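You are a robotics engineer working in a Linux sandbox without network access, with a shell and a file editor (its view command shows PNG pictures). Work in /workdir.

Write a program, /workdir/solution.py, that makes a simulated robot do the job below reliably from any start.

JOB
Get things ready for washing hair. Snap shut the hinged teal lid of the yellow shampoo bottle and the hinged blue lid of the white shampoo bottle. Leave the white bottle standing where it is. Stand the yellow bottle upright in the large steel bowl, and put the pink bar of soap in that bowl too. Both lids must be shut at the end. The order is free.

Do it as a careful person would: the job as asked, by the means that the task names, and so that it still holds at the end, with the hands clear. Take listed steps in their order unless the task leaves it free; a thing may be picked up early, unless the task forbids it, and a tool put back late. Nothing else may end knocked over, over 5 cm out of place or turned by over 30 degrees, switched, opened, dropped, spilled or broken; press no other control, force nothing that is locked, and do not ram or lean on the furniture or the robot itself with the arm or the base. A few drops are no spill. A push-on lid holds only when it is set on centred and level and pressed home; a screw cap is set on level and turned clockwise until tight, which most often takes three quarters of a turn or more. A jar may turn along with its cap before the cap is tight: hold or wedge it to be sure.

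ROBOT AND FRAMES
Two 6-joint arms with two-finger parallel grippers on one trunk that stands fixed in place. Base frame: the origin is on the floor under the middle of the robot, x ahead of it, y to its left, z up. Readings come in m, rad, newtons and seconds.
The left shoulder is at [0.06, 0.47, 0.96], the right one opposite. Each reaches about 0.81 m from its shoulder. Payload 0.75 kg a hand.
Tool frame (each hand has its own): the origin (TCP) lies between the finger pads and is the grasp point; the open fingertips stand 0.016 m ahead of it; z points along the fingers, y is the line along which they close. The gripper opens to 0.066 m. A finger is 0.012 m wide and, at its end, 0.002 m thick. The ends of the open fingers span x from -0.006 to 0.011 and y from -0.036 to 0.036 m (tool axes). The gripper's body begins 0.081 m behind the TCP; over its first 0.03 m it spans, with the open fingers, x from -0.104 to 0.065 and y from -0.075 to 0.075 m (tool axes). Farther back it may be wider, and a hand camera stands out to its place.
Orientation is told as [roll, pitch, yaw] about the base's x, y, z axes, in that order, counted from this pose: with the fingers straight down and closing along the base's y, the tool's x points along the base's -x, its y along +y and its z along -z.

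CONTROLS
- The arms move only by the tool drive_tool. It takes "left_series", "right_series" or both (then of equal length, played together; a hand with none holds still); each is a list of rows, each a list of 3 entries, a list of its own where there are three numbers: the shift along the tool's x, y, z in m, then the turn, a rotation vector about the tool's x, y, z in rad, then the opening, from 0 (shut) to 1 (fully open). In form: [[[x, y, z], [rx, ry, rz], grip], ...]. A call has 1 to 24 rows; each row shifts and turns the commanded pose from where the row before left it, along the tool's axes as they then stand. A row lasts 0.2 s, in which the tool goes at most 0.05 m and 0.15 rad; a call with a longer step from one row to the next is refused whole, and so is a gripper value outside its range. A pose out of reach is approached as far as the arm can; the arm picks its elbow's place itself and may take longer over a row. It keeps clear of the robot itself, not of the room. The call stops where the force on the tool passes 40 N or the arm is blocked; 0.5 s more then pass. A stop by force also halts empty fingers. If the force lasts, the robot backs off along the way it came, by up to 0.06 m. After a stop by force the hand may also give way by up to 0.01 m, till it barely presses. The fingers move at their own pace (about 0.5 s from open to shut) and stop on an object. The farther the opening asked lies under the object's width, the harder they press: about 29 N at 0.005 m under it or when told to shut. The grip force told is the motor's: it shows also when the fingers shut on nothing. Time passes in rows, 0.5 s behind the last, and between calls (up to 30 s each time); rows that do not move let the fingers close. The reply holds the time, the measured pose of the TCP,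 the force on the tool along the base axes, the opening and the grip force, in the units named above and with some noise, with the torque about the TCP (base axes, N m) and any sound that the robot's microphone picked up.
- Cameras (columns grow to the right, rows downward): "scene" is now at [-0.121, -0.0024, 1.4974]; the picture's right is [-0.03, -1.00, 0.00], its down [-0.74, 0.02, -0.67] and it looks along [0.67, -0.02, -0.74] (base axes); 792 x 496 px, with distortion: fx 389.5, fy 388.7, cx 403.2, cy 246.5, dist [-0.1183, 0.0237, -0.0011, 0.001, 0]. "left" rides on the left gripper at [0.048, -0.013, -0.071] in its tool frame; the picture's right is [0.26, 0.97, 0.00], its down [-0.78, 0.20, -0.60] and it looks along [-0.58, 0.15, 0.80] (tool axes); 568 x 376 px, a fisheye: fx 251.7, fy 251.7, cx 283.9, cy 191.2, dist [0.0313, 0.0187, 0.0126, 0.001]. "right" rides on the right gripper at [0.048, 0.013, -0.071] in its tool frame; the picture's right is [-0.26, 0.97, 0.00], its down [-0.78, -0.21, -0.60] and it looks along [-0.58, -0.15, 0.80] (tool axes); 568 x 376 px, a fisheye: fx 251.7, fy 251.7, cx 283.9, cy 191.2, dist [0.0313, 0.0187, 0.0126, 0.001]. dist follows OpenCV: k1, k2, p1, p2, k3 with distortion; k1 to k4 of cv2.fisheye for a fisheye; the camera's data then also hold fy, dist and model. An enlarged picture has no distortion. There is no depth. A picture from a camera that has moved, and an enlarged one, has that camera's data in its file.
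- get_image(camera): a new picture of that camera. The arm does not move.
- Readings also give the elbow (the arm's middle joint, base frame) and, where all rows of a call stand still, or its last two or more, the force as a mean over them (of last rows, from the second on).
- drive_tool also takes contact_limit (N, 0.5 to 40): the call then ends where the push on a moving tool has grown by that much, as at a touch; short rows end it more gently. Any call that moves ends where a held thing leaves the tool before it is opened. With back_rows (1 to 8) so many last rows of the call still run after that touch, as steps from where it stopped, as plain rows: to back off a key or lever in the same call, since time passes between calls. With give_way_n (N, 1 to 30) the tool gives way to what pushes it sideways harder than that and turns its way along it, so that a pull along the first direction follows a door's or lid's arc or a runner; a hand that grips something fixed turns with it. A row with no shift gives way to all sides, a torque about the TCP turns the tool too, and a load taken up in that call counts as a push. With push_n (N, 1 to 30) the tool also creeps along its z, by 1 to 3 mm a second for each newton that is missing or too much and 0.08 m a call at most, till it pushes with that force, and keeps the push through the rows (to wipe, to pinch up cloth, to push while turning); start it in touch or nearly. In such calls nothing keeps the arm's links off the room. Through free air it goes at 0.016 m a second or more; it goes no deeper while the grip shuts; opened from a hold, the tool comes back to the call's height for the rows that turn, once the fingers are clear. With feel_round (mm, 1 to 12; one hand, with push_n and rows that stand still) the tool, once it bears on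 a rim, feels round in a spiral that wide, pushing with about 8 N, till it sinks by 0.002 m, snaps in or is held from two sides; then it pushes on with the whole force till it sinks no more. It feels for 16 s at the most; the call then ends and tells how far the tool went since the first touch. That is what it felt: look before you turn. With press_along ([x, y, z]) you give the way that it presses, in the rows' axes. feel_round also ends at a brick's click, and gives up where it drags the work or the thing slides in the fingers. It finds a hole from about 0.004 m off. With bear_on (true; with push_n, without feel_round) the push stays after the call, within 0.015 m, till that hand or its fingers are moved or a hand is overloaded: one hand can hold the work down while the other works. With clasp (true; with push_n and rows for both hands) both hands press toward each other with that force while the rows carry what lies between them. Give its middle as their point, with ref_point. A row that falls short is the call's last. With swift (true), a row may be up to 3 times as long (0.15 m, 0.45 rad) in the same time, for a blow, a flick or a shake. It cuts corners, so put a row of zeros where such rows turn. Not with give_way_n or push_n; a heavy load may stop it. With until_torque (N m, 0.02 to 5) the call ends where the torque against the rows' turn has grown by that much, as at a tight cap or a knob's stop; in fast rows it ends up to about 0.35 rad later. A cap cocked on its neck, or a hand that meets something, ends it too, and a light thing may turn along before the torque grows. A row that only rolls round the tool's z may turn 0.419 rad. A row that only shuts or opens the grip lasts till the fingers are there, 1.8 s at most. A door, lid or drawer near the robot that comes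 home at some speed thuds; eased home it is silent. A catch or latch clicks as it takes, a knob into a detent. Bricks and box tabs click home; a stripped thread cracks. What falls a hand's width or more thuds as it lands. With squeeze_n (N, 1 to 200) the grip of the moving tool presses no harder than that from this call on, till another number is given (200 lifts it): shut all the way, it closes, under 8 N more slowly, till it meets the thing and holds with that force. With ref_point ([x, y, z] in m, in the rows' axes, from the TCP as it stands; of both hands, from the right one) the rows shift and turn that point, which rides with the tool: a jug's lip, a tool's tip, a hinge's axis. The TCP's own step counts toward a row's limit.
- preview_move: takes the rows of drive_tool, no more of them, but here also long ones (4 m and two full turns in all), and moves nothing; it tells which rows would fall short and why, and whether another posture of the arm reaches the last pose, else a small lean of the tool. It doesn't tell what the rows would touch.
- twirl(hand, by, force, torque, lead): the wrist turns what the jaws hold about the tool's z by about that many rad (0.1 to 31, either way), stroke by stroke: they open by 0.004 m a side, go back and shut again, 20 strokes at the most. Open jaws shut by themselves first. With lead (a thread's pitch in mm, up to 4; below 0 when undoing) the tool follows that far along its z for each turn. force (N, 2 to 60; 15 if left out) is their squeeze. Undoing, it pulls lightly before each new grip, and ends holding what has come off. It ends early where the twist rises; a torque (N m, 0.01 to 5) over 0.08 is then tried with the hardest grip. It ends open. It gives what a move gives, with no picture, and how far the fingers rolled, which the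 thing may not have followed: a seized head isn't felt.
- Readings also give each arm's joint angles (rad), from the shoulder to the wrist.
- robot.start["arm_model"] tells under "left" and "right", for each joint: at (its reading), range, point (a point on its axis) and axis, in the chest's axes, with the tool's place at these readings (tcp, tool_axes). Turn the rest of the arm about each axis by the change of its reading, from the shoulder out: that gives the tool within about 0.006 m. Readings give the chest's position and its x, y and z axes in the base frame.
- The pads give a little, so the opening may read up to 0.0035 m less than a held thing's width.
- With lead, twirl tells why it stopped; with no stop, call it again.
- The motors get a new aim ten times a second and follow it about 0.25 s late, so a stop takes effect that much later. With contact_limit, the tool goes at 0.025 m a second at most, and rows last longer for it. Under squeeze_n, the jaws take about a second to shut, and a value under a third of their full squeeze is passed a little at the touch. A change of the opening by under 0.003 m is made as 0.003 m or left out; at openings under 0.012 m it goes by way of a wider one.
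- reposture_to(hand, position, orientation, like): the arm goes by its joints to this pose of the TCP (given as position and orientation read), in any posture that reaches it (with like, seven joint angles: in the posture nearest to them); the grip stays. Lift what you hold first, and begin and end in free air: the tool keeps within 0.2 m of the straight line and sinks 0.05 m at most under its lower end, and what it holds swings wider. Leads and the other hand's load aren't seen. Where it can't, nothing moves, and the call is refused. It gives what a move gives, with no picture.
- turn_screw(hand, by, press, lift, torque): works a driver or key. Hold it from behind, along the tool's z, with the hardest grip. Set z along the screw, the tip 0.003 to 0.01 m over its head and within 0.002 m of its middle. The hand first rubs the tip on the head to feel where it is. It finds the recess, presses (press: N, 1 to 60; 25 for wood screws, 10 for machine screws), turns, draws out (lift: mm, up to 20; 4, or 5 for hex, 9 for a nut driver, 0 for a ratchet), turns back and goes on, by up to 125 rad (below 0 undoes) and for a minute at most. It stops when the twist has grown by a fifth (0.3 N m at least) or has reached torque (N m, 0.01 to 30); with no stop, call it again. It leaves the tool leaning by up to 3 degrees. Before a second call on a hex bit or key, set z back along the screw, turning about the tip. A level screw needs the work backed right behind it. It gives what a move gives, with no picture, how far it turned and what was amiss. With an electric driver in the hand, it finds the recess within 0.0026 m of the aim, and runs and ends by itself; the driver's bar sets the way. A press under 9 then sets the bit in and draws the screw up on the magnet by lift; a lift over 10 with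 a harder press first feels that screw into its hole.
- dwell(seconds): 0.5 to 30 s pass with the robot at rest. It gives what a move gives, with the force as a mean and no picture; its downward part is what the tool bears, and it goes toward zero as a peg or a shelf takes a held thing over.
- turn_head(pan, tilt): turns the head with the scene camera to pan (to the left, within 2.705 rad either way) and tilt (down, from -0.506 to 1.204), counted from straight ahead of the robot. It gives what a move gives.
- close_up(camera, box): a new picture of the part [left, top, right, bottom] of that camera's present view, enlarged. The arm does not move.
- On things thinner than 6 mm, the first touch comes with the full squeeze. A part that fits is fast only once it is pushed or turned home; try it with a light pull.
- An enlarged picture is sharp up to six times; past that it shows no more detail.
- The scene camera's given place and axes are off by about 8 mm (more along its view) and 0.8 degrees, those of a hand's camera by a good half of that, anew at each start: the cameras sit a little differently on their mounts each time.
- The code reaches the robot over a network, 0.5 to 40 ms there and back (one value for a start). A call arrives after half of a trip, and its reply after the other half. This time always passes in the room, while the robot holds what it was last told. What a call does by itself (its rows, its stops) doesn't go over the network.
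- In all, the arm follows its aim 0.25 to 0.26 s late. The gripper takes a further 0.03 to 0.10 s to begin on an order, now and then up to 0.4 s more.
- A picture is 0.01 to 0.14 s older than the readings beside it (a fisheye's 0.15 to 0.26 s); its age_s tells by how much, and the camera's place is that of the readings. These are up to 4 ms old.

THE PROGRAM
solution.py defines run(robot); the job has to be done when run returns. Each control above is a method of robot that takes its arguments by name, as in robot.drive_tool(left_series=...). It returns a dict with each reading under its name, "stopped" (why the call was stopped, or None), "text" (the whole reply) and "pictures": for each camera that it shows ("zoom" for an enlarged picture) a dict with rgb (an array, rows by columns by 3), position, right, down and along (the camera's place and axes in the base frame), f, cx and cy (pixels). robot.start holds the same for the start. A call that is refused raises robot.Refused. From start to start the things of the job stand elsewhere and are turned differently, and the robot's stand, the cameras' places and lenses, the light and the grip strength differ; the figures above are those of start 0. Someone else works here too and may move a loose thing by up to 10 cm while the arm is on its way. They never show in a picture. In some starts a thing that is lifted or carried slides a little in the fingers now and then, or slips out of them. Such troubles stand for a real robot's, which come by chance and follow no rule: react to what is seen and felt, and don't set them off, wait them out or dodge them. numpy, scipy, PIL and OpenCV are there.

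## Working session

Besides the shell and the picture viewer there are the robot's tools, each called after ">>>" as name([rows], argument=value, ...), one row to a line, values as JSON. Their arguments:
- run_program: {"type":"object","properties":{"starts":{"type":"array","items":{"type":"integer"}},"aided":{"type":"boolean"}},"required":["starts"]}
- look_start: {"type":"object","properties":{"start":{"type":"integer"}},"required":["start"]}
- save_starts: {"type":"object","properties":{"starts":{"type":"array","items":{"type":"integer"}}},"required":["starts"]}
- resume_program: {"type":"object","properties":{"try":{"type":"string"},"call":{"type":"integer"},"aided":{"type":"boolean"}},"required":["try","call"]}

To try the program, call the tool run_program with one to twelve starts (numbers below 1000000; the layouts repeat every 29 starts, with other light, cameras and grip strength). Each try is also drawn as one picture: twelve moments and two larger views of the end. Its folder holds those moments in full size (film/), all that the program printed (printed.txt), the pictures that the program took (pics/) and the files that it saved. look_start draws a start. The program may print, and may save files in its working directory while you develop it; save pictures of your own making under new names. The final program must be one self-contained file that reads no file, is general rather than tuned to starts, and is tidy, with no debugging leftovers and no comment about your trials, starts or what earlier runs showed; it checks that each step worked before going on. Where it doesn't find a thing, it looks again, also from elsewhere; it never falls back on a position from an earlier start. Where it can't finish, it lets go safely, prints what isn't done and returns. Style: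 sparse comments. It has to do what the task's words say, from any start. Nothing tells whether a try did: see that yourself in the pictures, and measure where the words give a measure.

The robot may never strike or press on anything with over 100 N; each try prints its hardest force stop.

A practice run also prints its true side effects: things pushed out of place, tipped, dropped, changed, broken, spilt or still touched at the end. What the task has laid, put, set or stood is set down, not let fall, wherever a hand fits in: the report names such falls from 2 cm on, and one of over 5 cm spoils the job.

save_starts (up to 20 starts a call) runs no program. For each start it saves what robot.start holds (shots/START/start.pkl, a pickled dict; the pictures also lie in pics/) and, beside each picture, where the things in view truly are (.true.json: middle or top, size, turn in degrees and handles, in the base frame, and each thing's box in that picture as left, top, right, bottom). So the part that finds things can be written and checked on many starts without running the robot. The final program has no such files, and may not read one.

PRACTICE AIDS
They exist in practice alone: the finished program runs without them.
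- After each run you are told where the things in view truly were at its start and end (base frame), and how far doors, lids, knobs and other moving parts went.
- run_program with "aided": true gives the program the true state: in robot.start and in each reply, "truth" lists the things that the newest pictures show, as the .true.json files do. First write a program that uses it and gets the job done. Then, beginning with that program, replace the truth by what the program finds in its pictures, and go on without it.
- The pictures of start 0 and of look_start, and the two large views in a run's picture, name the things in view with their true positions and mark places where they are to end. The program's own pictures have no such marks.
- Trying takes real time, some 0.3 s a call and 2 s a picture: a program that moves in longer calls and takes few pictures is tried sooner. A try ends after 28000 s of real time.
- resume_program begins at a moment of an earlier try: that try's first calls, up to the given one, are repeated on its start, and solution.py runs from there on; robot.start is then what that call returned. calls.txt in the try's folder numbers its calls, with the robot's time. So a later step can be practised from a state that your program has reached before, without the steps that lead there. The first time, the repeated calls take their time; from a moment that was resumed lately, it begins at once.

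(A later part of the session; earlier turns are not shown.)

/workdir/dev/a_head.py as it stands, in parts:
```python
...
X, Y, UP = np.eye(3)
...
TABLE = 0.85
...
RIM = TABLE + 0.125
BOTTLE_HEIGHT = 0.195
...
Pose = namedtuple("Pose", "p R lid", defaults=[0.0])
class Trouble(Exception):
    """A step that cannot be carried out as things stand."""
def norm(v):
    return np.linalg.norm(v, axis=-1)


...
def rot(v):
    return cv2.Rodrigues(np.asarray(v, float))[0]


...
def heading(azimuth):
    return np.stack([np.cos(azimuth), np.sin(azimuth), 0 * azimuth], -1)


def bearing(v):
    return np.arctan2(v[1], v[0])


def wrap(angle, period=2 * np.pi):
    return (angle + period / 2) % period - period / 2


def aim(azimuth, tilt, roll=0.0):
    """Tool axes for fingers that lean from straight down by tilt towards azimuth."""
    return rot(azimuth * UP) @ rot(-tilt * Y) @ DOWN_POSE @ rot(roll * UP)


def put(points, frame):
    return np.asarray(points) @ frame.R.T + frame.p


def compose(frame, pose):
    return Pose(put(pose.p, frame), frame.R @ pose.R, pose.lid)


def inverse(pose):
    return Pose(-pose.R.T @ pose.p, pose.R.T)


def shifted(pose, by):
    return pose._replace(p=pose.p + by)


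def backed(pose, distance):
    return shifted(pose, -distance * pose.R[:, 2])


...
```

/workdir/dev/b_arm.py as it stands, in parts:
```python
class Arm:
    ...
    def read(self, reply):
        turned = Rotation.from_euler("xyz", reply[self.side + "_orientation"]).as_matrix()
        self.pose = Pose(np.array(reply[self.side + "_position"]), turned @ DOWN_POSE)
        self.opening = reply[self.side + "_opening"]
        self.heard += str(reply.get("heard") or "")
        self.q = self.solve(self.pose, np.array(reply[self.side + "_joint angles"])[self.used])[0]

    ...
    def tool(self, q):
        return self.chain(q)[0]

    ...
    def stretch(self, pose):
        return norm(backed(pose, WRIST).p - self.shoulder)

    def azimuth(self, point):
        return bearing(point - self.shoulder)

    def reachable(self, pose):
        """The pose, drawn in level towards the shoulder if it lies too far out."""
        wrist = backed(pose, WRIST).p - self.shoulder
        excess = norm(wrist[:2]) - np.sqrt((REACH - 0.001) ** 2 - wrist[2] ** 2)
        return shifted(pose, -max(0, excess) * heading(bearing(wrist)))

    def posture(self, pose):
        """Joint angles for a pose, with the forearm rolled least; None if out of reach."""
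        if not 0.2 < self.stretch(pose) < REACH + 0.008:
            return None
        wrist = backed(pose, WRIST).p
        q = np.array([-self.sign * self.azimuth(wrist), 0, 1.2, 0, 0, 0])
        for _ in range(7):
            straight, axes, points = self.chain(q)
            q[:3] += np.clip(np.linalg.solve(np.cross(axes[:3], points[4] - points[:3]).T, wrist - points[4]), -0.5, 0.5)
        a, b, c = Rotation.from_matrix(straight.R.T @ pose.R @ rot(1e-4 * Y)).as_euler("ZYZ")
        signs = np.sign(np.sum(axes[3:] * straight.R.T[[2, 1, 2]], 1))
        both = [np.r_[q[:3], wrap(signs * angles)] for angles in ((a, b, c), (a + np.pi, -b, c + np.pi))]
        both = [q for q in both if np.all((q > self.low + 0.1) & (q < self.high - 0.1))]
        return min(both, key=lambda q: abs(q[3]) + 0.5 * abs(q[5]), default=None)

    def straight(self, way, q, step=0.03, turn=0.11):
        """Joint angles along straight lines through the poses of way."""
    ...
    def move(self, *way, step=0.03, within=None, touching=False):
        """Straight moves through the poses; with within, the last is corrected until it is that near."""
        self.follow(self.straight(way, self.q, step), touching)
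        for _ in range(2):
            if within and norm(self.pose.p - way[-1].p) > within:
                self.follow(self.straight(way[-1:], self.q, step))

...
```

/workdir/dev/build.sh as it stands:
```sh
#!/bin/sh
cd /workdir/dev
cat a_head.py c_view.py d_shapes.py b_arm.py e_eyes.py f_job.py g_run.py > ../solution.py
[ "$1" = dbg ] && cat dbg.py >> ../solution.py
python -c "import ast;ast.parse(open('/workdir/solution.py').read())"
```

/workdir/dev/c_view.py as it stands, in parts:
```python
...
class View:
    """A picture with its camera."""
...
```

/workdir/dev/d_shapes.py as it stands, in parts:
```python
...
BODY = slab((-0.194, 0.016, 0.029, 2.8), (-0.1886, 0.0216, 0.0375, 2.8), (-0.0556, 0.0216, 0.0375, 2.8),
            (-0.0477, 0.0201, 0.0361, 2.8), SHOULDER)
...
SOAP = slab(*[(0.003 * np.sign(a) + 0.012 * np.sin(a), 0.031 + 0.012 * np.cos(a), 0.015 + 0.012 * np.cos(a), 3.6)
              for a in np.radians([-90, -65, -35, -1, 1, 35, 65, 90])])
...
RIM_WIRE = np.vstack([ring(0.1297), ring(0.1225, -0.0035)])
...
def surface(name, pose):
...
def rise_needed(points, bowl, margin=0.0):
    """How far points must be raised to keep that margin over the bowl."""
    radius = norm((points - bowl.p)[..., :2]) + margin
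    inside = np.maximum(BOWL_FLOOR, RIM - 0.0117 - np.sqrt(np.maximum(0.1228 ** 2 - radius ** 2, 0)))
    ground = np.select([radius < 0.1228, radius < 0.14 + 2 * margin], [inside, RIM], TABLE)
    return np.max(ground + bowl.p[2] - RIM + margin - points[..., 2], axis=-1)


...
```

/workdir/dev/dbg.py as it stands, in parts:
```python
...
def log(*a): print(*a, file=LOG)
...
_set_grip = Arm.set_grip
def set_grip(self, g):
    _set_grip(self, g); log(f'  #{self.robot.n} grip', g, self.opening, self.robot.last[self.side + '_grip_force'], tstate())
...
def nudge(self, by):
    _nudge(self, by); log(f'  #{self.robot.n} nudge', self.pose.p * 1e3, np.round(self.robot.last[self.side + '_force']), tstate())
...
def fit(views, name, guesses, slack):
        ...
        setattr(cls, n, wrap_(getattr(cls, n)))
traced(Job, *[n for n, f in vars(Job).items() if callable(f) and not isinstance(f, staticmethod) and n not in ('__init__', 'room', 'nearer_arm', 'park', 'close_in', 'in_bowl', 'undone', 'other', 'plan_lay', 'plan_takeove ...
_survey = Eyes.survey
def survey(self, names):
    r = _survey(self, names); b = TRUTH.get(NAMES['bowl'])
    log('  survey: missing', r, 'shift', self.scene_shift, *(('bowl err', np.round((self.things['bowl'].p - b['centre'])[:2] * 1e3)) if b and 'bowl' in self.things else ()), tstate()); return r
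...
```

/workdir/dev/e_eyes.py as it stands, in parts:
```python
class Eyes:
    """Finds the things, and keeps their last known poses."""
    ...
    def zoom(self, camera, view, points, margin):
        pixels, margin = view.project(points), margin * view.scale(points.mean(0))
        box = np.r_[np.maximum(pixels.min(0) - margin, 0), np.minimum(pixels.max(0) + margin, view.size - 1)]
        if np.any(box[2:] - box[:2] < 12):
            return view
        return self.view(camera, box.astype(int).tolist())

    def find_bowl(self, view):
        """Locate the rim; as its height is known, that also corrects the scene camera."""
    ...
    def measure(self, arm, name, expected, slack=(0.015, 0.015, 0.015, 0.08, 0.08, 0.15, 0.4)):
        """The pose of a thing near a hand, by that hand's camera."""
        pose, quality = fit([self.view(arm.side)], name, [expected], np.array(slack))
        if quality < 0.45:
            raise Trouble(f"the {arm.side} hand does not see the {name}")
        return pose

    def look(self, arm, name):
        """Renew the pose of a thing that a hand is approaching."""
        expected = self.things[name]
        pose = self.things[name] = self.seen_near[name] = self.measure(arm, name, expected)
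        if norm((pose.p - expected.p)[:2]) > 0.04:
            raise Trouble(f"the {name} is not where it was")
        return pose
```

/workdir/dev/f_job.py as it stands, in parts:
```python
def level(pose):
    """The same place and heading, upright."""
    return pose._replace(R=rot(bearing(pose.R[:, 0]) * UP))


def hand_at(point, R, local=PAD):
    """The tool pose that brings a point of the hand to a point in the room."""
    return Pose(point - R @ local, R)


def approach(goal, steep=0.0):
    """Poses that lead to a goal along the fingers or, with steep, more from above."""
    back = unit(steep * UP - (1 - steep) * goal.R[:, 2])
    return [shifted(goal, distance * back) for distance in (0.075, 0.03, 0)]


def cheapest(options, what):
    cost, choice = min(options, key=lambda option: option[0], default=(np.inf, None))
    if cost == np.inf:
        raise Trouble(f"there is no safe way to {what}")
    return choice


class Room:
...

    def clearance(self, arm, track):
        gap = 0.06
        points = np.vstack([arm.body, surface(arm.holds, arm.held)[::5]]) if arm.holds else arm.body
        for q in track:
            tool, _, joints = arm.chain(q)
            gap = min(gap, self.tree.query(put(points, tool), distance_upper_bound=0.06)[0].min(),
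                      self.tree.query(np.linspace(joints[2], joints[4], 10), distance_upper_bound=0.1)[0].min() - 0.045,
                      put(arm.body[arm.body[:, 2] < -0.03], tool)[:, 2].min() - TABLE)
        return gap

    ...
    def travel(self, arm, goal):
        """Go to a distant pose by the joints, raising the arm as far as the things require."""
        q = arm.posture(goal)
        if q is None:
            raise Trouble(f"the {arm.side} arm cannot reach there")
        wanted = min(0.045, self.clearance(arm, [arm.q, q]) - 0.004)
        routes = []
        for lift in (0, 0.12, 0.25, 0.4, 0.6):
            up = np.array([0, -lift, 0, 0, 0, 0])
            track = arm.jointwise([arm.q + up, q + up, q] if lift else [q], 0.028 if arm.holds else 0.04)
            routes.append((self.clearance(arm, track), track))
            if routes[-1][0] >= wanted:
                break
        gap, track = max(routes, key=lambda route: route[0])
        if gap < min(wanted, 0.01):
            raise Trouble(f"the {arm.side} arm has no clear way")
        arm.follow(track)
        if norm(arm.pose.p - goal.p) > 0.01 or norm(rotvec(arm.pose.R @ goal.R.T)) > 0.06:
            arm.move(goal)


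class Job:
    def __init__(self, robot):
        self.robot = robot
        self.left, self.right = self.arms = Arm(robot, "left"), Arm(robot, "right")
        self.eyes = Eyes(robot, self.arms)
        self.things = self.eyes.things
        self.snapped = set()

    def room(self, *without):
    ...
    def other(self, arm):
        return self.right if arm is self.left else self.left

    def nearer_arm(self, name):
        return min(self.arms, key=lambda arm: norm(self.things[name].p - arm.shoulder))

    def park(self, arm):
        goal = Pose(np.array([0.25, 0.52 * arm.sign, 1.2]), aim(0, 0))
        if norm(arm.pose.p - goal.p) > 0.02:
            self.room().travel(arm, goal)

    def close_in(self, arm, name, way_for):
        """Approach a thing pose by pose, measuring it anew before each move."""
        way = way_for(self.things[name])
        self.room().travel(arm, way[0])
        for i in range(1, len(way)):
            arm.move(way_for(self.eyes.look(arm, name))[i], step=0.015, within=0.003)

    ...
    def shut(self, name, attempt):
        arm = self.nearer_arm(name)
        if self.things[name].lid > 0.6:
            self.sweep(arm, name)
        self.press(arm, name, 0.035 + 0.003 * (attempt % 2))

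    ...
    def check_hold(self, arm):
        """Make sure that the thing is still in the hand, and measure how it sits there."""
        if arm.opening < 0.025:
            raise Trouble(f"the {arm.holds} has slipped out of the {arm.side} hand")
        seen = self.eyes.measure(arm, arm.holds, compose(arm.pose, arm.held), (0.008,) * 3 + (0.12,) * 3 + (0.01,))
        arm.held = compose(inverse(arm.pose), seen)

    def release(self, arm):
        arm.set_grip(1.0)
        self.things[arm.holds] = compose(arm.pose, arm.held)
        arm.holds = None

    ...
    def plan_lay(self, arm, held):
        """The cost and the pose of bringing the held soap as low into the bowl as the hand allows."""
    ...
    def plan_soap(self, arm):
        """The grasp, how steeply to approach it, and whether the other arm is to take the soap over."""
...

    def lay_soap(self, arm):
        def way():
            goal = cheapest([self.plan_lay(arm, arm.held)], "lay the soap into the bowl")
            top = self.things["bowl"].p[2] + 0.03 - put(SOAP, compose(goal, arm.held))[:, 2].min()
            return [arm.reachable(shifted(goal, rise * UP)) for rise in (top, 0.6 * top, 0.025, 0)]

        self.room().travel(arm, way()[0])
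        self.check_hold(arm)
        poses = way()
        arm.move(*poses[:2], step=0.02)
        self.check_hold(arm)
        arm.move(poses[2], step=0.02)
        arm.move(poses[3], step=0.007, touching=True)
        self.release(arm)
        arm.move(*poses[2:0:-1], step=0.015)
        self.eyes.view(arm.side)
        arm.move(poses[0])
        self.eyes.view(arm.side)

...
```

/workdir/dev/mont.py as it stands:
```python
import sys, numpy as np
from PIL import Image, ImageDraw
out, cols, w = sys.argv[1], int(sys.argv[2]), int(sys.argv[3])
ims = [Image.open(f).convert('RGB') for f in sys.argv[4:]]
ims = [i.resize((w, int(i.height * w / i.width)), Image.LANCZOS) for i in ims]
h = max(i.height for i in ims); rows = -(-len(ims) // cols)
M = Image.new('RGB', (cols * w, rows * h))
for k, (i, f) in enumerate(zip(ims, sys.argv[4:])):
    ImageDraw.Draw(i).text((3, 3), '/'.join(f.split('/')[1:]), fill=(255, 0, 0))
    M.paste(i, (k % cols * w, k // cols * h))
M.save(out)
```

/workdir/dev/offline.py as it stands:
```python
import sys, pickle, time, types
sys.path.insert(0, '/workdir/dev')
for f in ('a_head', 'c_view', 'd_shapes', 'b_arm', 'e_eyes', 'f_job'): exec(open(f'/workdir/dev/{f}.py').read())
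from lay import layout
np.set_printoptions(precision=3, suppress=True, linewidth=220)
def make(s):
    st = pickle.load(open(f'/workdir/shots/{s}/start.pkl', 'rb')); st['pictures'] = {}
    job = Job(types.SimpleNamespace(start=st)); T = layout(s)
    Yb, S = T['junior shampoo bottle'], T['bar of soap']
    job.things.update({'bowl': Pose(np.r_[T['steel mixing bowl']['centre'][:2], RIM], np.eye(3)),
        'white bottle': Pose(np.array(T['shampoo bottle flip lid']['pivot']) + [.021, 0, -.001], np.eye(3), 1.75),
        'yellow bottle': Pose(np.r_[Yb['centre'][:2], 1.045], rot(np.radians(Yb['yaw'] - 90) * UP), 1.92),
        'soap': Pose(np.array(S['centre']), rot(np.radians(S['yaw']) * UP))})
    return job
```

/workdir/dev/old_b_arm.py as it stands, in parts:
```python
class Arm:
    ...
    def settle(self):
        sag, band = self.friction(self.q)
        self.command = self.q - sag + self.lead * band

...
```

View /workdir/m.png

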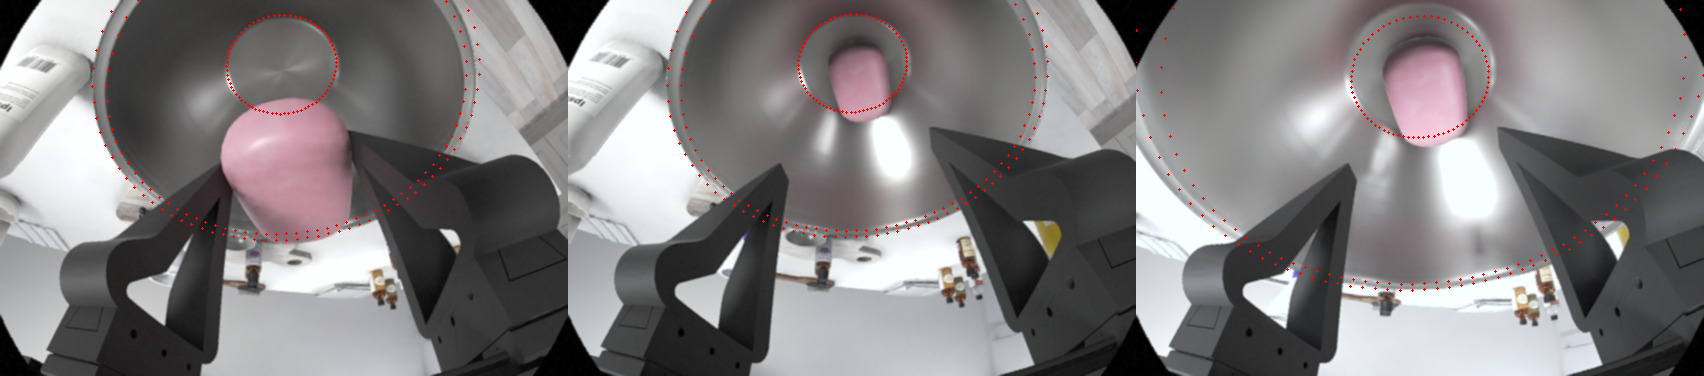

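```bash
cd /workdir/dev; python - <<'E'
s=open('b_arm.py').read()
s=s.replace("key=lambda q: abs(q[3]) + 0.5 * abs(q[5])","key=lambda q: q[3] ** 2 + 0.7 * q[5] ** 2")
s=s.replace('''    def set_grip(''','''    def settle(self, depth):
        """Sink in small steps until the hand bears on something; tells whether it does."""
        floor, stalls = self.pose.p[2] - depth, 0
        while stalls < 2 and self.pose.p[2] > floor:
            before = self.pose.p[2]
            self.nudge(-0.0035 * UP)
            stalls = stalls + 1 if before - self.pose.p[2] < 0.0012 else 0
        return stalls == 2

    def set_grip(''')
open('b_arm.py','w').write(s)

s=open('e_eyes.py').read()
s=s.replace('''    def look(self''','''    def bowl_by_hand(self, arm):
        """The bowl's pose by the camera of a hand above it."""
        bowl = self.things["bowl"]
        shift, score = self.view(arm.side).align(RIM_WIRE + bowl.p, 0.02)
        if score < 0.22:
            raise Trouble("the bowl is not where it was")
        return shifted(bowl, shift)

    def held_by_scene(self, arm):
        """Renew the bowl and the pose of the bottle held over it, both from the same picture."""
        view, expected = self.view("scene"), compose(arm.pose, arm.held)
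        bowl = self.find_bowl(view)
        close = self.zoom("scene", view, surface(arm.holds, expected), 0.04)
        pose, quality = fit([close], arm.holds, [expected], np.array([0.02, 0.02, 0.005, 0.08, 0.08, 0.1, 0.01]))
        if bowl is None or quality < 0.45:
            raise Trouble(f"the {arm.holds} is not seen over the bowl")
        self.things["bowl"], arm.held = bowl, compose(inverse(arm.pose), pose)

    def look(self''')
open('e_eyes.py','w').write(s)

s=open('f_job.py').read()
s=s.replace('''    def clearance(self, arm, track):
        gap = 0.06
        points = np.vstack([arm.body, surface(arm.holds, arm.held)[::5]]) if arm.holds else arm.body
''','''    def clearance(self, arm, track, loaded=False):
        gap = 0.06
        points = np.vstack([arm.body, surface(arm.holds, arm.held)[::5]]) if loaded else arm.body
''')
s=s.replace("self.clearance(arm, [arm.q, q])","self.clearance(arm, [arm.q, q], arm.holds)").replace("routes.append((self.clearance(arm, track), track))","routes.append((self.clearance(arm, track, arm.holds), track))")
s=s.replace("self.snapped = set()","self.snapped = set()\n        self.soap_in_bowl = None")
old=s[s.index("    def lay_soap"):]
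new='''    def lay_way(self, arm):
        goal = cheapest([self.plan_lay(arm, arm.held)], "lay the soap into the bowl")
        top = self.things["bowl"].p[2] + 0.03 - put(SOAP, compose(goal, arm.held))[:, 2].min()
        return [arm.reachable(shifted(goal, rise * UP)) for rise in (top, 0.6 * top, 0.025, 0)]

    def lay_soap(self, arm):
        self.room().travel(arm, self.lay_way(arm)[0])
        self.check_hold(arm)
        self.things["bowl"] = self.eyes.bowl_by_hand(arm)
        way = self.lay_way(arm)
        arm.move(*way[:3], step=0.02)
        arm.move(way[3], step=0.007, touching=True)
        self.release(arm)
        arm.move(*way[2::-1], step=0.015)
        soap = self.eyes.measure(arm, "soap", self.things["soap"], (0.02, 0.02, 0.004, 0.15, 0.15, 0.4, 0.01))
        self.soap_in_bowl = shifted(soap, -self.things["bowl"].p)

    def take_soap(self):
        arm = self.nearer_arm("soap")
        grasp, steep, hand_over = self.plan_soap(arm)
        self.close_in(arm, "soap", lambda soap: approach(compose(level(soap), grasp), steep))
        self.grasp(arm, "soap")
        arm.move(approach(arm.pose, steep)[0], step=0.015)
        self.check_hold(arm)
        if hand_over:
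            self.hand_over(arm, self.other(arm))
            arm = self.other(arm)
        self.lay_soap(arm)

    # The yellow bottle

    def stand_way(self, arm, held, swing, side):
        """Poses that lower the bottle beside the soap and shove that aside; and how far it is shoved."""
        bowl, soap = self.things["bowl"], self.soap_in_bowl
        facing = bearing(held.R[2])
        R = rot((arm.azimuth(bowl.p) + swing - facing) * UP)
        away = side * heading(bearing(soap.R[:, 0]) + np.pi / 2)
        entry = max(0.0, soap.p @ away + 0.035 + (BODY @ R.T @ away).max())
        final = min(entry, 0.016)
        way = []
        for offset, margin in ((entry, 0.005), (0.5 * (entry + final), 0.005), (final, 0.005)):
            bottle = Pose(bowl.p + offset * away, R)
            way.append(compose(shifted(bottle, rise_needed(put(BODY, bottle), bowl, margin) * UP), inverse(held)))
        top = bowl.p[2] + 0.02 + BOTTLE_HEIGHT - compose(way[0], held).p[2]
        return [arm.reachable(shifted(way[0], rise * UP)) for rise in (top, 0.6 * top, 0.25 * top)] + way, entry - final

    def plan_stand(self, arm, held, room):
        options = []
        for swing, side in product(np.radians([0, -12, 12]), (-1, 1)):
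            way, shove = self.stand_way(arm, held, swing, side)
            drawn_in = norm((way[0].p - way[3].p)[:2])
            options.append((room.cost(arm, way, 0.008) + 40 * shove + 10 * drawn_in + 2 * abs(swing), (swing, side)))
        return min(options, key=lambda option: option[0])

    def lifted(self, arm, hand):
        return arm.reachable(shifted(hand, (RIM + 0.02 - TABLE) * UP))

    def plan_bottle(self, arm):
        """The grasp of the cap that lets the bottle end broadside to the soap."""
        bottle, room, options = level(self.things["yellow bottle"]), self.room("yellow bottle"), []
        for swing, tilt in product(np.radians(np.arange(-90, 91, 15)), np.radians([56, 66, 76])):
            hand = hand_at(bottle.p - 0.002 * UP, aim(arm.azimuth(bottle.p) + swing, tilt))
            cost = room.cost(arm, approach(hand) + [self.lifted(arm, hand)], 0.012) + 0.15 * swing ** 2
            if cost < np.inf:
                grasp = compose(inverse(bottle), hand)
                options.append((cost + self.plan_stand(arm, inverse(grasp), room)[0], grasp))
        return cheapest(options, "take the yellow bottle")

    def take_bottle(self):
        arm = self.nearer_arm("yellow bottle")
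        grasp = self.plan_bottle(arm)
        self.close_in(arm, "yellow bottle", lambda bottle: approach(compose(level(bottle), grasp)))
        self.grasp(arm, "yellow bottle")
        start = arm.pose
        arm.move(shifted(start, 0.02 * UP), step=0.008)
        self.check_hold(arm)
        arm.move(self.lifted(arm, start), step=0.02)
        self.stand_bottle(arm)

    def stand_bottle(self, arm):
        plan = cheapest([self.plan_stand(arm, arm.held, self.room())], "stand the yellow bottle in the bowl")
        arm.move(self.stand_way(arm, arm.held, *plan)[0][0], step=0.02)
        self.check_hold(arm)
        self.eyes.held_by_scene(arm)
        way = self.stand_way(arm, arm.held, *plan)[0]
        arm.move(*way[:3], step=0.015)
        arm.move(way[3], step=0.008)
        arm.move(*way[4:], step=0.005, touching=True)
        arm.settle(0.025)
        self.release(arm)
        arm.move(shifted(backed(arm.pose, 0.06), 0.01 * UP), step=0.01)


'''
s=s.replace(old,new)
open('f_job.py','w').write(s)
s=open('dbg.py').read()
s=s.replace("'check_hold')","'check_hold', 'plan_stand', 'stand_way', 'lay_way', 'lifted')")
s=s.replace("_survey = Eyes.survey","""_bbh = Eyes.bowl_by_hand
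def bbh(self, arm):
    r = _bbh(self, arm); log('  bowl_by_hand moved', np.round((r.p - self.things['bowl'].p) * 1e3, 1), 'score %.2f' % SCORE[0]); return r
Eyes.bowl_by_hand = bbh
_align = View.align; SCORE = [0]
def align(self, *a, **k):
    r = _align(self, *a, **k); SCORE[0] = r[1]; return r
View.align = align
_survey = Eyes.survey""")
open('dbg.py','w').write(s)
E
cat > g_run.py <<'E'
def run(robot):
    job = Job(robot)
    for arm in job.arms: job.park(arm)
    robot.turn_head(pan=0, tilt=0.8)
    ALL = ["bowl", "white bottle", "yellow bottle", "soap"]
    job.eyes.survey(ALL)
    for name in ("white bottle", "yellow bottle"):
        try: job.shut(name, 0)
        except Trouble as t: print(name, t)
        job.park(job.nearer_arm(name))
        job.eyes.survey(ALL)
    try:
        job.take_soap()
        for arm in job.arms: job.park(arm)
        job.eyes.survey(ALL)
        job.take_bottle()
        for arm in job.arms: job.park(arm)
    except Trouble as t: print(t)
    print(job.eyes.survey(ALL))


E
./build.sh dbg
cat > t_bottle.py <<'E'
exec(open('/workdir/dev/offline.py').read())
rows=[]
for s in range(29):
    job = make(s); t0 = time.time(); bowl = job.things['bowl']; arm=job.left
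    for n in ('white bottle','yellow bottle'): job.things[n]=job.things[n]._replace(lid=0)
    D=norm((bowl.p-arm.shoulder)[:2]); az=(job.right if D>.7 else arm).azimuth(bowl.p)
    job.soap_in_bowl=Pose(.01*heading(az)-.106*UP, rot(az*UP)); job.things['soap']=shifted(job.soap_in_bowl,bowl.p)
    try:
        g=job.plan_bottle(arm); b=level(job.things['yellow bottle']); G=compose(b,g)
        c,plan=job.plan_stand(arm,inverse(g),job.room('yellow bottle')); way,shove=job.stand_way(arm,inverse(g),*plan)
        tr=np.array(arm.straight([job.lifted(arm,G)]+way,arm.posture(G)))
        rows.append((D,f'{s:2d} D {D:.3f} swing {np.degrees(wrap(bearing(G.R[:,2])-arm.azimuth(b.p))):.0f} tilt {np.degrees(np.arccos(-G.R[2,2])):.0f} q {tr[0,3:].round(1)} | c {c:.2f} sw {np.degrees(plan[0]):.0f} shove {shove*1e3:.0f} in {norm((way[0].p-way[3].p)[:2])*1e3:.0f} q {tr[-1,3:].round(1)} min q5 {np.abs(tr[:,4]).min():.2f} max dq4 {np.abs(np.diff(tr[:,3])).max():.2f} st {max(arm.stretch(arm.tool(q)) for q in tr):.3f} {time.time()-t0:.1f}s'))
    except Trouble as t: rows.append((D, f'{s} D {D} {t}'))
for r in sorted(rows): print(r[1])
E
python t_bottle.py
```

```text
 7 D 0.614 swing 45 tilt 56 q [-1.   1.1  1.5] | c 1.67 sw 0 shove 41 in 0 q [ 0.1  0.4 -0.1] min q5 0.40 max dq4 0.12 st 0.568 2.4s
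26 D 0.621 swing -45 tilt 56 q [ 1.   1.1 -1.5] | c 1.69 sw 0 shove 41 in 0 q [ 0.1  0.4 -0.1] min q5 0.41 max dq4 0.10 st 0.573 2.4s
 8 D 0.623 swing 30 tilt 56 q [-0.8  0.8  1.1] | c 2.23 sw 0 shove 53 in 0 q [ 0.1  0.4 -0.1] min q5 0.42 max dq4 0.11 st 0.577 1.7s
19 D 0.630 swing -45 tilt 56 q [ 1.   1.1 -1.5] | c 1.82 sw 0 shove 41 in 0 q [ 0.1  0.4 -0.1] min q5 0.43 max dq4 0.14 st 0.580 2.1s
23 D 0.633 swing -60 tilt 56 q [ 1.   1.3 -1.6] | c 2.07 sw 0 shove 45 in 0 q [-0.1  0.4  0.1] min q5 0.44 max dq4 0.16 st 0.584 2.2s
17 D 0.644 swing -30 tilt 56 q [ 0.9  0.8 -1.2] | c 2.12 sw 0 shove 43 in 7 q [-0.1  0.5  0.1] min q5 0.46 max dq4 0.10 st 0.587 1.9s
 2 D 0.647 swing -45 tilt 56 q [ 1.   1.1 -1.4] | c 2.09 sw 0 shove 41 in 9 q [-0.1  0.5  0.1] min q5 0.47 max dq4 0.10 st 0.587 2.1s
16 D 0.657 swing -60 tilt 66 q [ 1.2  1.3 -1.7] | c 2.26 sw 0 shove 47 in 0 q [ 0.2  0.2 -0.2] min q5 0.19 max dq4 0.18 st 0.572 2.2s
14 D 0.658 swing 60 tilt 66 q [-1.2  1.3  1.7] | c 2.05 sw 0 shove 41 in 0 q [ 0.2  0.2 -0.2] min q5 0.19 max dq4 0.18 st 0.572 2.1s
15 D 0.658 swing -30 tilt 66 q [ 1.2  0.7 -1.5] | c 2.06 sw 0 shove 42 in 0 q [-0.2  0.2  0.2] min q5 0.19 max dq4 0.18 st 0.572 1.7s
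12 D 0.658 swing -60 tilt 66 q [ 1.2  1.3 -1.8] | c 2.08 sw 0 shove 42 in 0 q [ 0.2  0.2 -0.2] min q5 0.19 max dq4 0.18 st 0.573 2.4s
 0 D 0.662 swing 60 tilt 66 q [-1.2  1.3  1.8] | c 2.06 sw 0 shove 41 in 0 q [ 0.2  0.2 -0.2] min q5 0.20 max dq4 0.20 st 0.576 2.5s
20 D 0.662 swing -60 tilt 66 q [ 1.2  1.4 -1.9] | c 2.06 sw 0 shove 41 in 0 q [-0.2  0.2  0.2] min q5 0.20 max dq4 0.17 st 0.576 2.5s
24 D 0.6626546687377974 the left arm cannot reach there
 6 D 0.671 swing -15 tilt 56 q [ 0.7  0.5 -0.8] | c 2.30 sw 0 shove 41 in 33 q [-0.1  0.5  0.1] min q5 0.50 max dq4 0.10 st 0.587 2.0s
10 D 0.672 swing -45 tilt 66 q [ 1.2  1.  -1.6] | c 2.18 sw 0 shove 41 in 0 q [ 0.1  0.2 -0.1] min q5 0.22 max dq4 0.15 st 0.584 2.1s
11 D 0.6750200145180882 the left arm cannot reach there
 3 D 0.676 swing -60 tilt 76 q [ 1.4  1.3 -1.7] | c 2.39 sw 12 shove 41 in 0 q [-1.7  0.3  1.8] min q5 0.25 max dq4 0.45 st 0.570 1.9s
 9 D 0.680 swing -45 tilt 66 q [ 1.2  1.  -1.5] | c 2.29 sw 0 shove 42 in 5 q [-0.1  0.2  0.1] min q5 0.24 max dq4 0.14 st 0.587 1.6s
27 D 0.696 swing -30 tilt 66 q [ 1.2  0.7 -1.4] | c 2.32 sw 0 shove 41 in 21 q [ 0.1  0.3 -0.1] min q5 0.29 max dq4 0.12 st 0.587 1.5s
25 D 0.706 swing 0 tilt 56 q [-0.   0.5 -0. ] | c 2.42 sw 0 shove 57 in 0 q [ 0.   0.6 -0. ] min q5 0.46 max dq4 0.00 st 0.581 1.1s
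 1 D 0.710 swing 30 tilt 66 q [-1.2  0.7  1.5] | c 1.93 sw 0 shove 42 in 0 q [-0.   0.3  0. ] min q5 0.23 max dq4 0.16 st 0.564 1.1s
13 D 0.728 swing 30 tilt 66 q [-1.3  0.7  1.5] | c 1.95 sw 0 shove 41 in 0 q [-0.   0.3  0. ] min q5 0.26 max dq4 0.11 st 0.580 1.1s
21 D 0.728 swing -30 tilt 66 q [ 1.2  0.7 -1.4] | c 1.98 sw 0 shove 42 in 0 q [ 0.   0.3 -0. ] min q5 0.27 max dq4 0.13 st 0.580 1.0s
18 D 0.729 swing -30 tilt 66 q [ 1.2  0.7 -1.4] | c 2.10 sw 0 shove 48 in 0 q [ 0.   0.3 -0. ] min q5 0.29 max dq4 0.12 st 0.577 0.9s
28 D 0.732 swing 30 tilt 66 q [-1.2  0.7  1.5] | c 2.12 sw 0 shove 48 in 0 q [ 0.   0.4 -0. ] min q5 0.30 max dq4 0.12 st 0.578 0.9s
 4 D 0.737 swing -30 tilt 66 q [ 1.1  0.7 -1.4] | c 2.29 sw 0 shove 54 in 0 q [ 0.   0.4 -0. ] min q5 0.32 max dq4 0.11 st 0.577 0.7s
 5 D 0.737 swing 45 tilt 66 q [-1.2  1.   1.6] | c 2.12 sw 0 shove 41 in 4 q [-0.   0.4  0. ] min q5 0.30 max dq4 0.15 st 0.587 0.8s
22 D 0.758 swing 60 tilt 66 q [-1.2  1.3  1.6] | c 2.25 sw 0 shove 43 in 21 q [ 0.   0.5 -0. ] min q5 0.36 max dq4 0.17 st 0.587 0.7s
```

```bash
cd /workdir/dev; python - <<'E'
s=open('f_job.py').read()
old=s[s.index("    def plan_stand"):s.index("    def take_bottle")]
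new='''    def plan_stand(self, arm, held, room, before):
        options = []
        for swing, side in product(np.radians([0, -12, 12]), (-1, 1)):
            way, shove = self.stand_way(arm, held, swing, side)
            drawn_in = norm((way[0].p - way[3].p)[:2])
            cost = room.cost(arm, before + way, 0.008) + 40 * shove + 10 * drawn_in + 3 * abs(swing)
            options.append((cost, (swing, side)))
        return min(options, key=lambda option: option[0])

    def lifted(self, arm, hand):
        return arm.reachable(shifted(hand, (RIM + 0.02 - TABLE) * UP))

    def plan_bottle(self, arm):
        """The grasp of the cap that lets the bottle end broadside to the soap."""
        bottle, room, options = level(self.things["yellow bottle"]), self.room("yellow bottle"), []
        for swing, tilt in product(np.radians(np.arange(-90, 91, 15)), np.radians([56, 63, 70, 77])):
            hand = hand_at(bottle.p - 0.002 * UP, aim(arm.azimuth(bottle.p) + swing, tilt))
            grasp, before = compose(inverse(bottle), hand), approach(hand) + [self.lifted(arm, hand)]
            if room.cost(arm, before, 0.012) < np.inf:
                options.append((self.plan_stand(arm, inverse(grasp), room, before)[0] + 0.15 * swing ** 2, grasp))
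        return cheapest(options, "take the yellow bottle")

'''
s=s.replace(old,new)
s=s.replace("self.plan_stand(arm, arm.held, self.room())]","self.plan_stand(arm, arm.held, self.room(), [arm.reachable(arm.pose)])]")
open('f_job.py','w').write(s)
s=open('t_bottle.py').read()
s=s.replace("job.room('yellow bottle'));","job.room('yellow bottle'),approach(G)+[job.lifted(arm,G)]);").replace("arm.straight([job.lifted(arm,G)]+way,arm.posture(G))","arm.straight([G,job.lifted(arm,G)]+way,arm.posture(approach(G)[0]))").replace("range(29)","(24,11,3,6,25,0,22,18)")
open('t_bottle.py','w').write(s)
E
python t_bottle.py; ./build.sh dbg
```

```text
 0 D 0.662 swing 60 tilt 63 q [-1.1  1.4  1.8] | c 2.33 sw 0 shove 41 in 0 q [-0.1  0.3  0.1] min q5 0.29 max dq4 0.15 st 0.585 7.9s
24 D 0.663 swing 15 tilt 63 q [-1.2  0.6  1.4] | c 2.39 sw 0 shove 41 in 0 q [-0.1  0.3  0.1] min q5 0.29 max dq4 0.23 st 0.585 8.3s
 6 D 0.671 swing -15 tilt 63 q [ 1.2  0.4 -1.4] | c 2.44 sw 0 shove 41 in 6 q [ 0.1  0.3 -0.1] min q5 0.31 max dq4 0.22 st 0.587 6.4s
11 D 0.675 swing -15 tilt 63 q [ 1.2  0.4 -1.4] | c 2.53 sw 0 shove 42 in 10 q [ 0.1  0.3 -0.1] min q5 0.32 max dq4 0.24 st 0.587 8.7s
 3 D 0.676 swing -60 tilt 63 q [ 1.1  1.4 -1.6] | c 2.47 sw 0 shove 42 in 12 q [ 0.1  0.3 -0.1] min q5 0.33 max dq4 0.13 st 0.587 6.5s
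25 D 0.706 swing 0 tilt 56 q [-0.   0.4 -0. ] | c 2.43 sw 0 shove 57 in 0 q [ 0.   0.6 -0. ] min q5 0.37 max dq4 0.00 st 0.581 2.9s
18 D 0.729 swing -60 tilt 63 q [ 1.1  1.4 -1.5] | c 2.32 sw 0 shove 41 in 5 q [ 0.   0.4 -0. ] min q5 0.36 max dq4 0.19 st 0.587 2.5s
22 D 0.758 swing 60 tilt 70 q [-1.2  1.4  1.8] | c 2.73 sw 0 shove 43 in 7 q [ 0.   0.3 -0. ] min q5 0.23 max dq4 0.20 st 0.587 1.9s
```

>>> run_program(starts=[7], aided=true)

```text
start 7: the program ran to its end; ended at 143 s after 104 calls; force stops 0; side effects: shampoo is still touched; shampoo lid is still touched; picture: runs/016_start7/film.png
truly, at the start (base frame, m): shampoo bottle flip lid middle [0.502, -0.19, 1.066], turned to 100.0 degrees (shut 0.0, open 150.0); junior shampoo bottle flip lid middle [0.511, 0.35, 1.064], turned to 110.0 degrees (shut 0.0, open 150.0); junior shampoo bottle middle [0.525, 0.322, 0.947], turned 26.0 degrees; steel mixing bowl middle [0.494, 0.036, 0.912], turned 91.0 degrees; bar of soap middle [0.394, 0.326, 0.865], turned 16.0 degrees; shampoo bottle middle [0.53, -0.19, 0.947], turned 90.0 degrees
truly, at the end (base frame, m): shampoo bottle flip lid middle [0.531, -0.19, 1.05], turned to -0.0 degrees (shut 0.0, open 150.0); junior shampoo bottle flip lid middle [0.459, -0.002, 1.19], turned to -0.0 degrees (shut 0.0, open 150.0); junior shampoo bottle middle [0.45, -0.003, 1.088], turned -41.0 degrees; steel mixing bowl middle [0.494, 0.036, 0.912], turned 91.0 degrees; bar of soap middle [0.482, 0.048, 0.869], turned -42.0 degrees; shampoo bottle middle [0.53, -0.19, 0.947], turned 90.0 degrees; funnel middle [0.714, -0.004, 0.963], turned -100.0 degrees; cobalt dropper bottle middle [0.715, 0.001, 0.907], turned -90.0 degrees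; small mixing bowl middle [0.753, 0.098, 0.886], turned -90.0 degrees
truly, parts that move: shampoo bottle flip lid turns from 0 (shut) to 150 (open) degrees: 100 at the start, 0 to 100 on the way, -0 at the end; junior shampoo bottle flip lid turns from 0 (shut) to 150 (open) degrees: 110 at the start, -0 to 110 on the way, -0 at the end; right table drawer slides from 0 (shut) to 320 (open) mm: 0 at the start, 0 to 0 on the way, 0 at the end; left bulb wall of the blue bottle slides from 0 (shut) to 4 (open) mm: -0 at the start, -0 to -0 on the way, -0 at the end; right bulb wall of the blue bottle slides from 0 (shut) to 4 (open) mm: -0 at the start, -0 to -0 on the way, -0 at the end; left table drawer slides from 0 (shut) to 320 (open) mm: 0 at the start, 0 to 0 on the way, 0 at the end
the yellow bottle is not seen over the bowl
['yellow bottle']
```

```bash
cd /workdir; R=runs/016_start7; sed -n '/> take_soap/,$p' $R/log.txt | cut -c1-200; N=$(ls $R/fit*.jpg | tail -8); python dev/mont.py m.png 4 440 $N
```

```text
> take_soap
> plan_soap
< plan_soap 1.8s (Pose(p=([0.003, 0. , 0.009]), R=([[-0.924, 0. , 0.383], [ 0. , 1. , 0. ], [-0.383, 0. , -0.924]]), lid=0.0), 0, False)
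  #59 l t=79.4 to [0.361 0.312 0.959] err [-2.   1.1 -5.2] 0.7d F [ 2. -1.  8.] q [ 2.14 -0.39  0.95  1.14] dq 0.01 op 0.0658 
  fit18 soap q=0.97 p [0.391 0.323 0.869] yaw 12 up [1.1 3.6] lid 0 moved [  4.7   3.5 -12.4] | err [-2.8 -3.2  3.8] -4.1d lid 0 0.0s
  #61 l t=81.2 to [0.383 0.321 0.905] err [1.3 1.5 1.1] 0.6d F [-0. -2.  6.] q [ 2.21 -0.44  0.72  1.08] dq 0.01 op 0.0658 
  fit19 soap q=0.98 p [0.392 0.325 0.867] yaw 11 up [-0.5  4.3] lid 0 moved [ 0.4  2.2 -2.1] | err [-2.4 -1.1  1.7] -4.5d lid 0 0.0s
  #63 l t=82.6 to [0.394 0.325 0.875] err [0.1 0.3 1. ] 0.3d F [ 1. -2.  7.] q [ 2.22 -0.47  0.62  1.11] dq 0.01 op 0.0658 
> grasp soap
  #64 grip 0.0 0.0533 32.7 s[0.394, 0.325, 0.865] y16 t0
  #65 l t=85.8 to [0.366 0.32  0.945] err [-1.3 -2.5 -1.8] 0.4d F [  2.   0. -12.] q [ 2.18 -0.37  0.86  1.04] dq 0.01 op 0.0533 s[0.364, 0.317, 0.933] y16 t0
  fit20 soap q=0.95 p [0.363 0.317 0.932] yaw 11 up [-1.9  5. ] lid 0 moved [ 0.9  0.4 -2.1] | err [-0.8  0.2 -0.9] -5.0d lid 0 0.0s
> lay_soap
  #68 l t=94.2 to [0.488 0.046 1.033] err [ 1.7  1.9 -1.6] 0.5d F [-10.  11.  -5.] q [ 0.69 -0.    1.4  -0.01] dq 0.01 op 0.0533 s[0.488, 0.05, 1.021] y-41 t1
  fit21 soap q=0.94 p [0.488 0.05  1.02 ] yaw -45 up [2.9 3.6] lid 0 moved [-0.5  0.1 -0. ] | err [-0.2 -0.2 -1.1] -4.4d lid 0 0.0s
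  bowl_by_hand moved [-11.5  10.1  -8.9] score 0.25
  #71 l t=97.2 to [0.482 0.051 0.895] err [-0.5 -1.6 -1.4] 0.7d F [ 3. -3.  6.] q [1.18 0.   0.92 0.01] dq 0.01 op 0.0533 s[0.48, 0.05, 0.883] y-41 t0
  #72 l t=98.7 to [0.482 0.051 0.87 ] err [ 0.9 -2.8  9.1] 1.3d F [ 4. -6. 12.] q [ 1.22  0.    0.85 -0.01] dq 0.01 op 0.053 s[0.482, 0.048, 0.869] y-42 t2
> release
  #73 grip 1.0 0.0658 0.0 s[0.482, 0.048, 0.869] y-42 t0
  #74 l t=103.3 to [0.482 0.051 1.024] err [-1.3 -0.6  1.4] 0.6d F [-20.  20. -11.] q [ 0.84 -0.    1.31 -0.01] dq 0.01 op 0.066 
  fit22 soap q=0.71 p [0.487 0.051 0.868] yaw -46 up [2.5 6.9] lid 0 moved [ 6.8 -0.1  6.2] | err [ 4.9  3.1 -1.1] -3.9d lid 0 0.1s
  #77 l t=109.9 to [0.25 0.52 1.2 ] err [-0.5  0.7 -1. ] 0.7d F [-0.  2.  3.] q [ 1.5   0.01  2.07 -0.27] dq 0.02 op 0.066 
  fit23 white bottle q=1.00 p [ 0.53  -0.187  1.045] yaw 2 up [-1.2  1.1] lid 2 moved [ 0.4 -0.2  0.4] | err [-0.6  3.2 -0.2] 1.7d lid -0.0 0.0s
  fit24 yellow bottle q=0.77 p [0.527 0.322 1.047] yaw -64 up [-0.6 -0.2] lid 3 moved [-0.4 -0.2  1. ] | err [1.9 0.9 1.9] -0.5d lid -0.0 0.1s
  fit25 soap q=0.64 p [0.5   0.053 0.86 ] yaw -41 up [10. 10.] lid 0 moved [19.9  1.4 -2.2] | err [18.1  4.6 -9.5] 0.5d lid 0 0.0s
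  survey: missing [] shift [ 0.006 -0.001 -0.02 ] bowl err [3. 2.] 
> take_bottle
> plan_bottle
< plan_bottle 7.9s Pose(p=([-0. , 0.002, 0. ]), R=([[ 0.018, -0.999, -0.027], [-0.559, -0.033, 0.829], [-0.829, 0. , -0.559]]), lid=0.0)
  #84 l t=125.2 to [0.473 0.294 1.089] err [ 2.  -0.2 -1.4] 0.6d F [-1. -1.  5.] q [ 1.72 -1.01  1.19  1.54] dq 0.01 op 0.066 
  fit26 yellow bottle q=0.80 p [0.527 0.32  1.043] yaw -66 up [ 2.1 -2.7] lid 3 moved [-0.6 -1.6 -3.5] | err [ 1.3 -0.7 -1.6] -1.7d lid -0.0 0.1s
  #86 l t=126.8 to [0.506 0.31  1.061] err [-0.8  3.1  0.2] 0.8d F [-1. -3.  6.] q [ 1.74 -1.03  1.06  1.55] dq 0.01 op 0.066 
  #87 l t=127.9 to [0.506 0.31  1.061] err [-0.7 -0.6 -1.8] 0.3d F [-2.  2.  5.] q [ 1.75 -1.03  1.05  1.55] dq 0.00 op 0.066 
  fit27 yellow bottle q=0.85 p [0.526 0.32  1.044] yaw -66 up [ 1.3 -3.1] lid 1 moved [-0.6 -0.3  0.3] | err [ 0.7 -1.  -1.3] -2.4d lid -0.0 0.0s
  #89 l t=129.4 to [0.527 0.321 1.044] err [ 1.2 -0.6  3.3] 0.7d F [-12.   6.  -1.] q [ 1.74 -1.06  0.96  1.56] dq 0.01 op 0.066 
  #90 l t=130.5 to [0.527 0.321 1.044] err [-1.2  2.3 -2.1] 0.6d F [ 1. -1.  5.] q [ 1.75 -1.06  0.98  1.56] dq 0.01 op 0.066 
  #91 l t=131.6 to [0.527 0.321 1.044] err [ 0.9 -1.2  0.2] 0.6d F [-11.   7.  -2.] q [ 1.74 -1.05  0.97  1.56] dq 0.01 op 0.066 
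> grasp yellow bottle
  #92 grip 0.0 0.043 33.2 y[0.526, 0.321, 0.947] y26 t0
  #93 l t=134.4 to [0.529 0.319 1.065] err [-0.1  0.4 -6.6] 1.0d F [  2.   0. -13.] q [ 1.7  -1.02  1.    1.49] dq 0.01 op 0.043 y[0.525, 0.322, 0.961] y26 t1
  fit28 yellow bottle q=0.87 p [0.522 0.316 1.06 ] yaw -64 up [-0.6 -6.1] lid 2 moved [-3.4 -4.4  2.4] | err [-3.9 -4.   0.6] 0.1d lid -0.0 0.0s
  #95 l t=136.7 to [0.529 0.319 1.19 ] err [-1.7  0.2  1.8] 0.5d F [-14.  12. -14.] q [ 1.28 -0.86  1.26  1.13] dq 0.01 op 0.043 y[0.524, 0.321, 1.094] y26 t0
> stand_bottle
  #96 l t=141.1 to [ 0.464 -0.004  1.189] err [-3.6 -2.6 -4.3] 1.4d F [-17.  23. -20.] q [ 0.77 -0.12  1.03  0.23] dq 0.02 op 0.043 y[0.45, -0.002, 1.087] y-41 t5
  fit29 yellow bottle q=0.81 p [ 0.455 -0.001  1.185] yaw -131 up [ 1.1 -1.7] lid 2 moved [ 0.6  0.4 -0.9] | err [-2.9  1.4  1.9] 0.3d lid -0.0 0.1s
  fit30 yellow bottle: nothing
< stand_bottle TROUBLE the yellow bottle is not seen over the bowl
< take_bottle TROUBLE the yellow bottle is not seen over the bowl
  fit31 white bottle q=1.00 p [ 0.529 -0.187  1.045] yaw 2 up [-1.2  0.9] lid 2 moved [-0.9  0.3 -0.1] | err [-1.6  3.5 -0.3] 1.9d lid -0.0 0.0s
  fit32 soap q=0.47 p [0.513 0.052 0.857] yaw -46 up [22.7 -2.9] lid 0 moved [12.4 -0.3 -2.4] | err [ 30.5   4.3 -11.9] -3.6d lid 0 0.0s
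  fit33 soap q=0.69 p [0.507 0.055 0.865] yaw 94 up [10.  -6.5] lid 0 moved [ 9.6  7.4 -1.7] | err [24.7  6.6 -3.7] -44.0d lid 0 0.1s
  survey: missing ['yellow bottle'] shift [ 0.006 -0.001 -0.02 ] bowl err [2. 2.] y[0.45, -0.003, 1.088] y-41 t5
```

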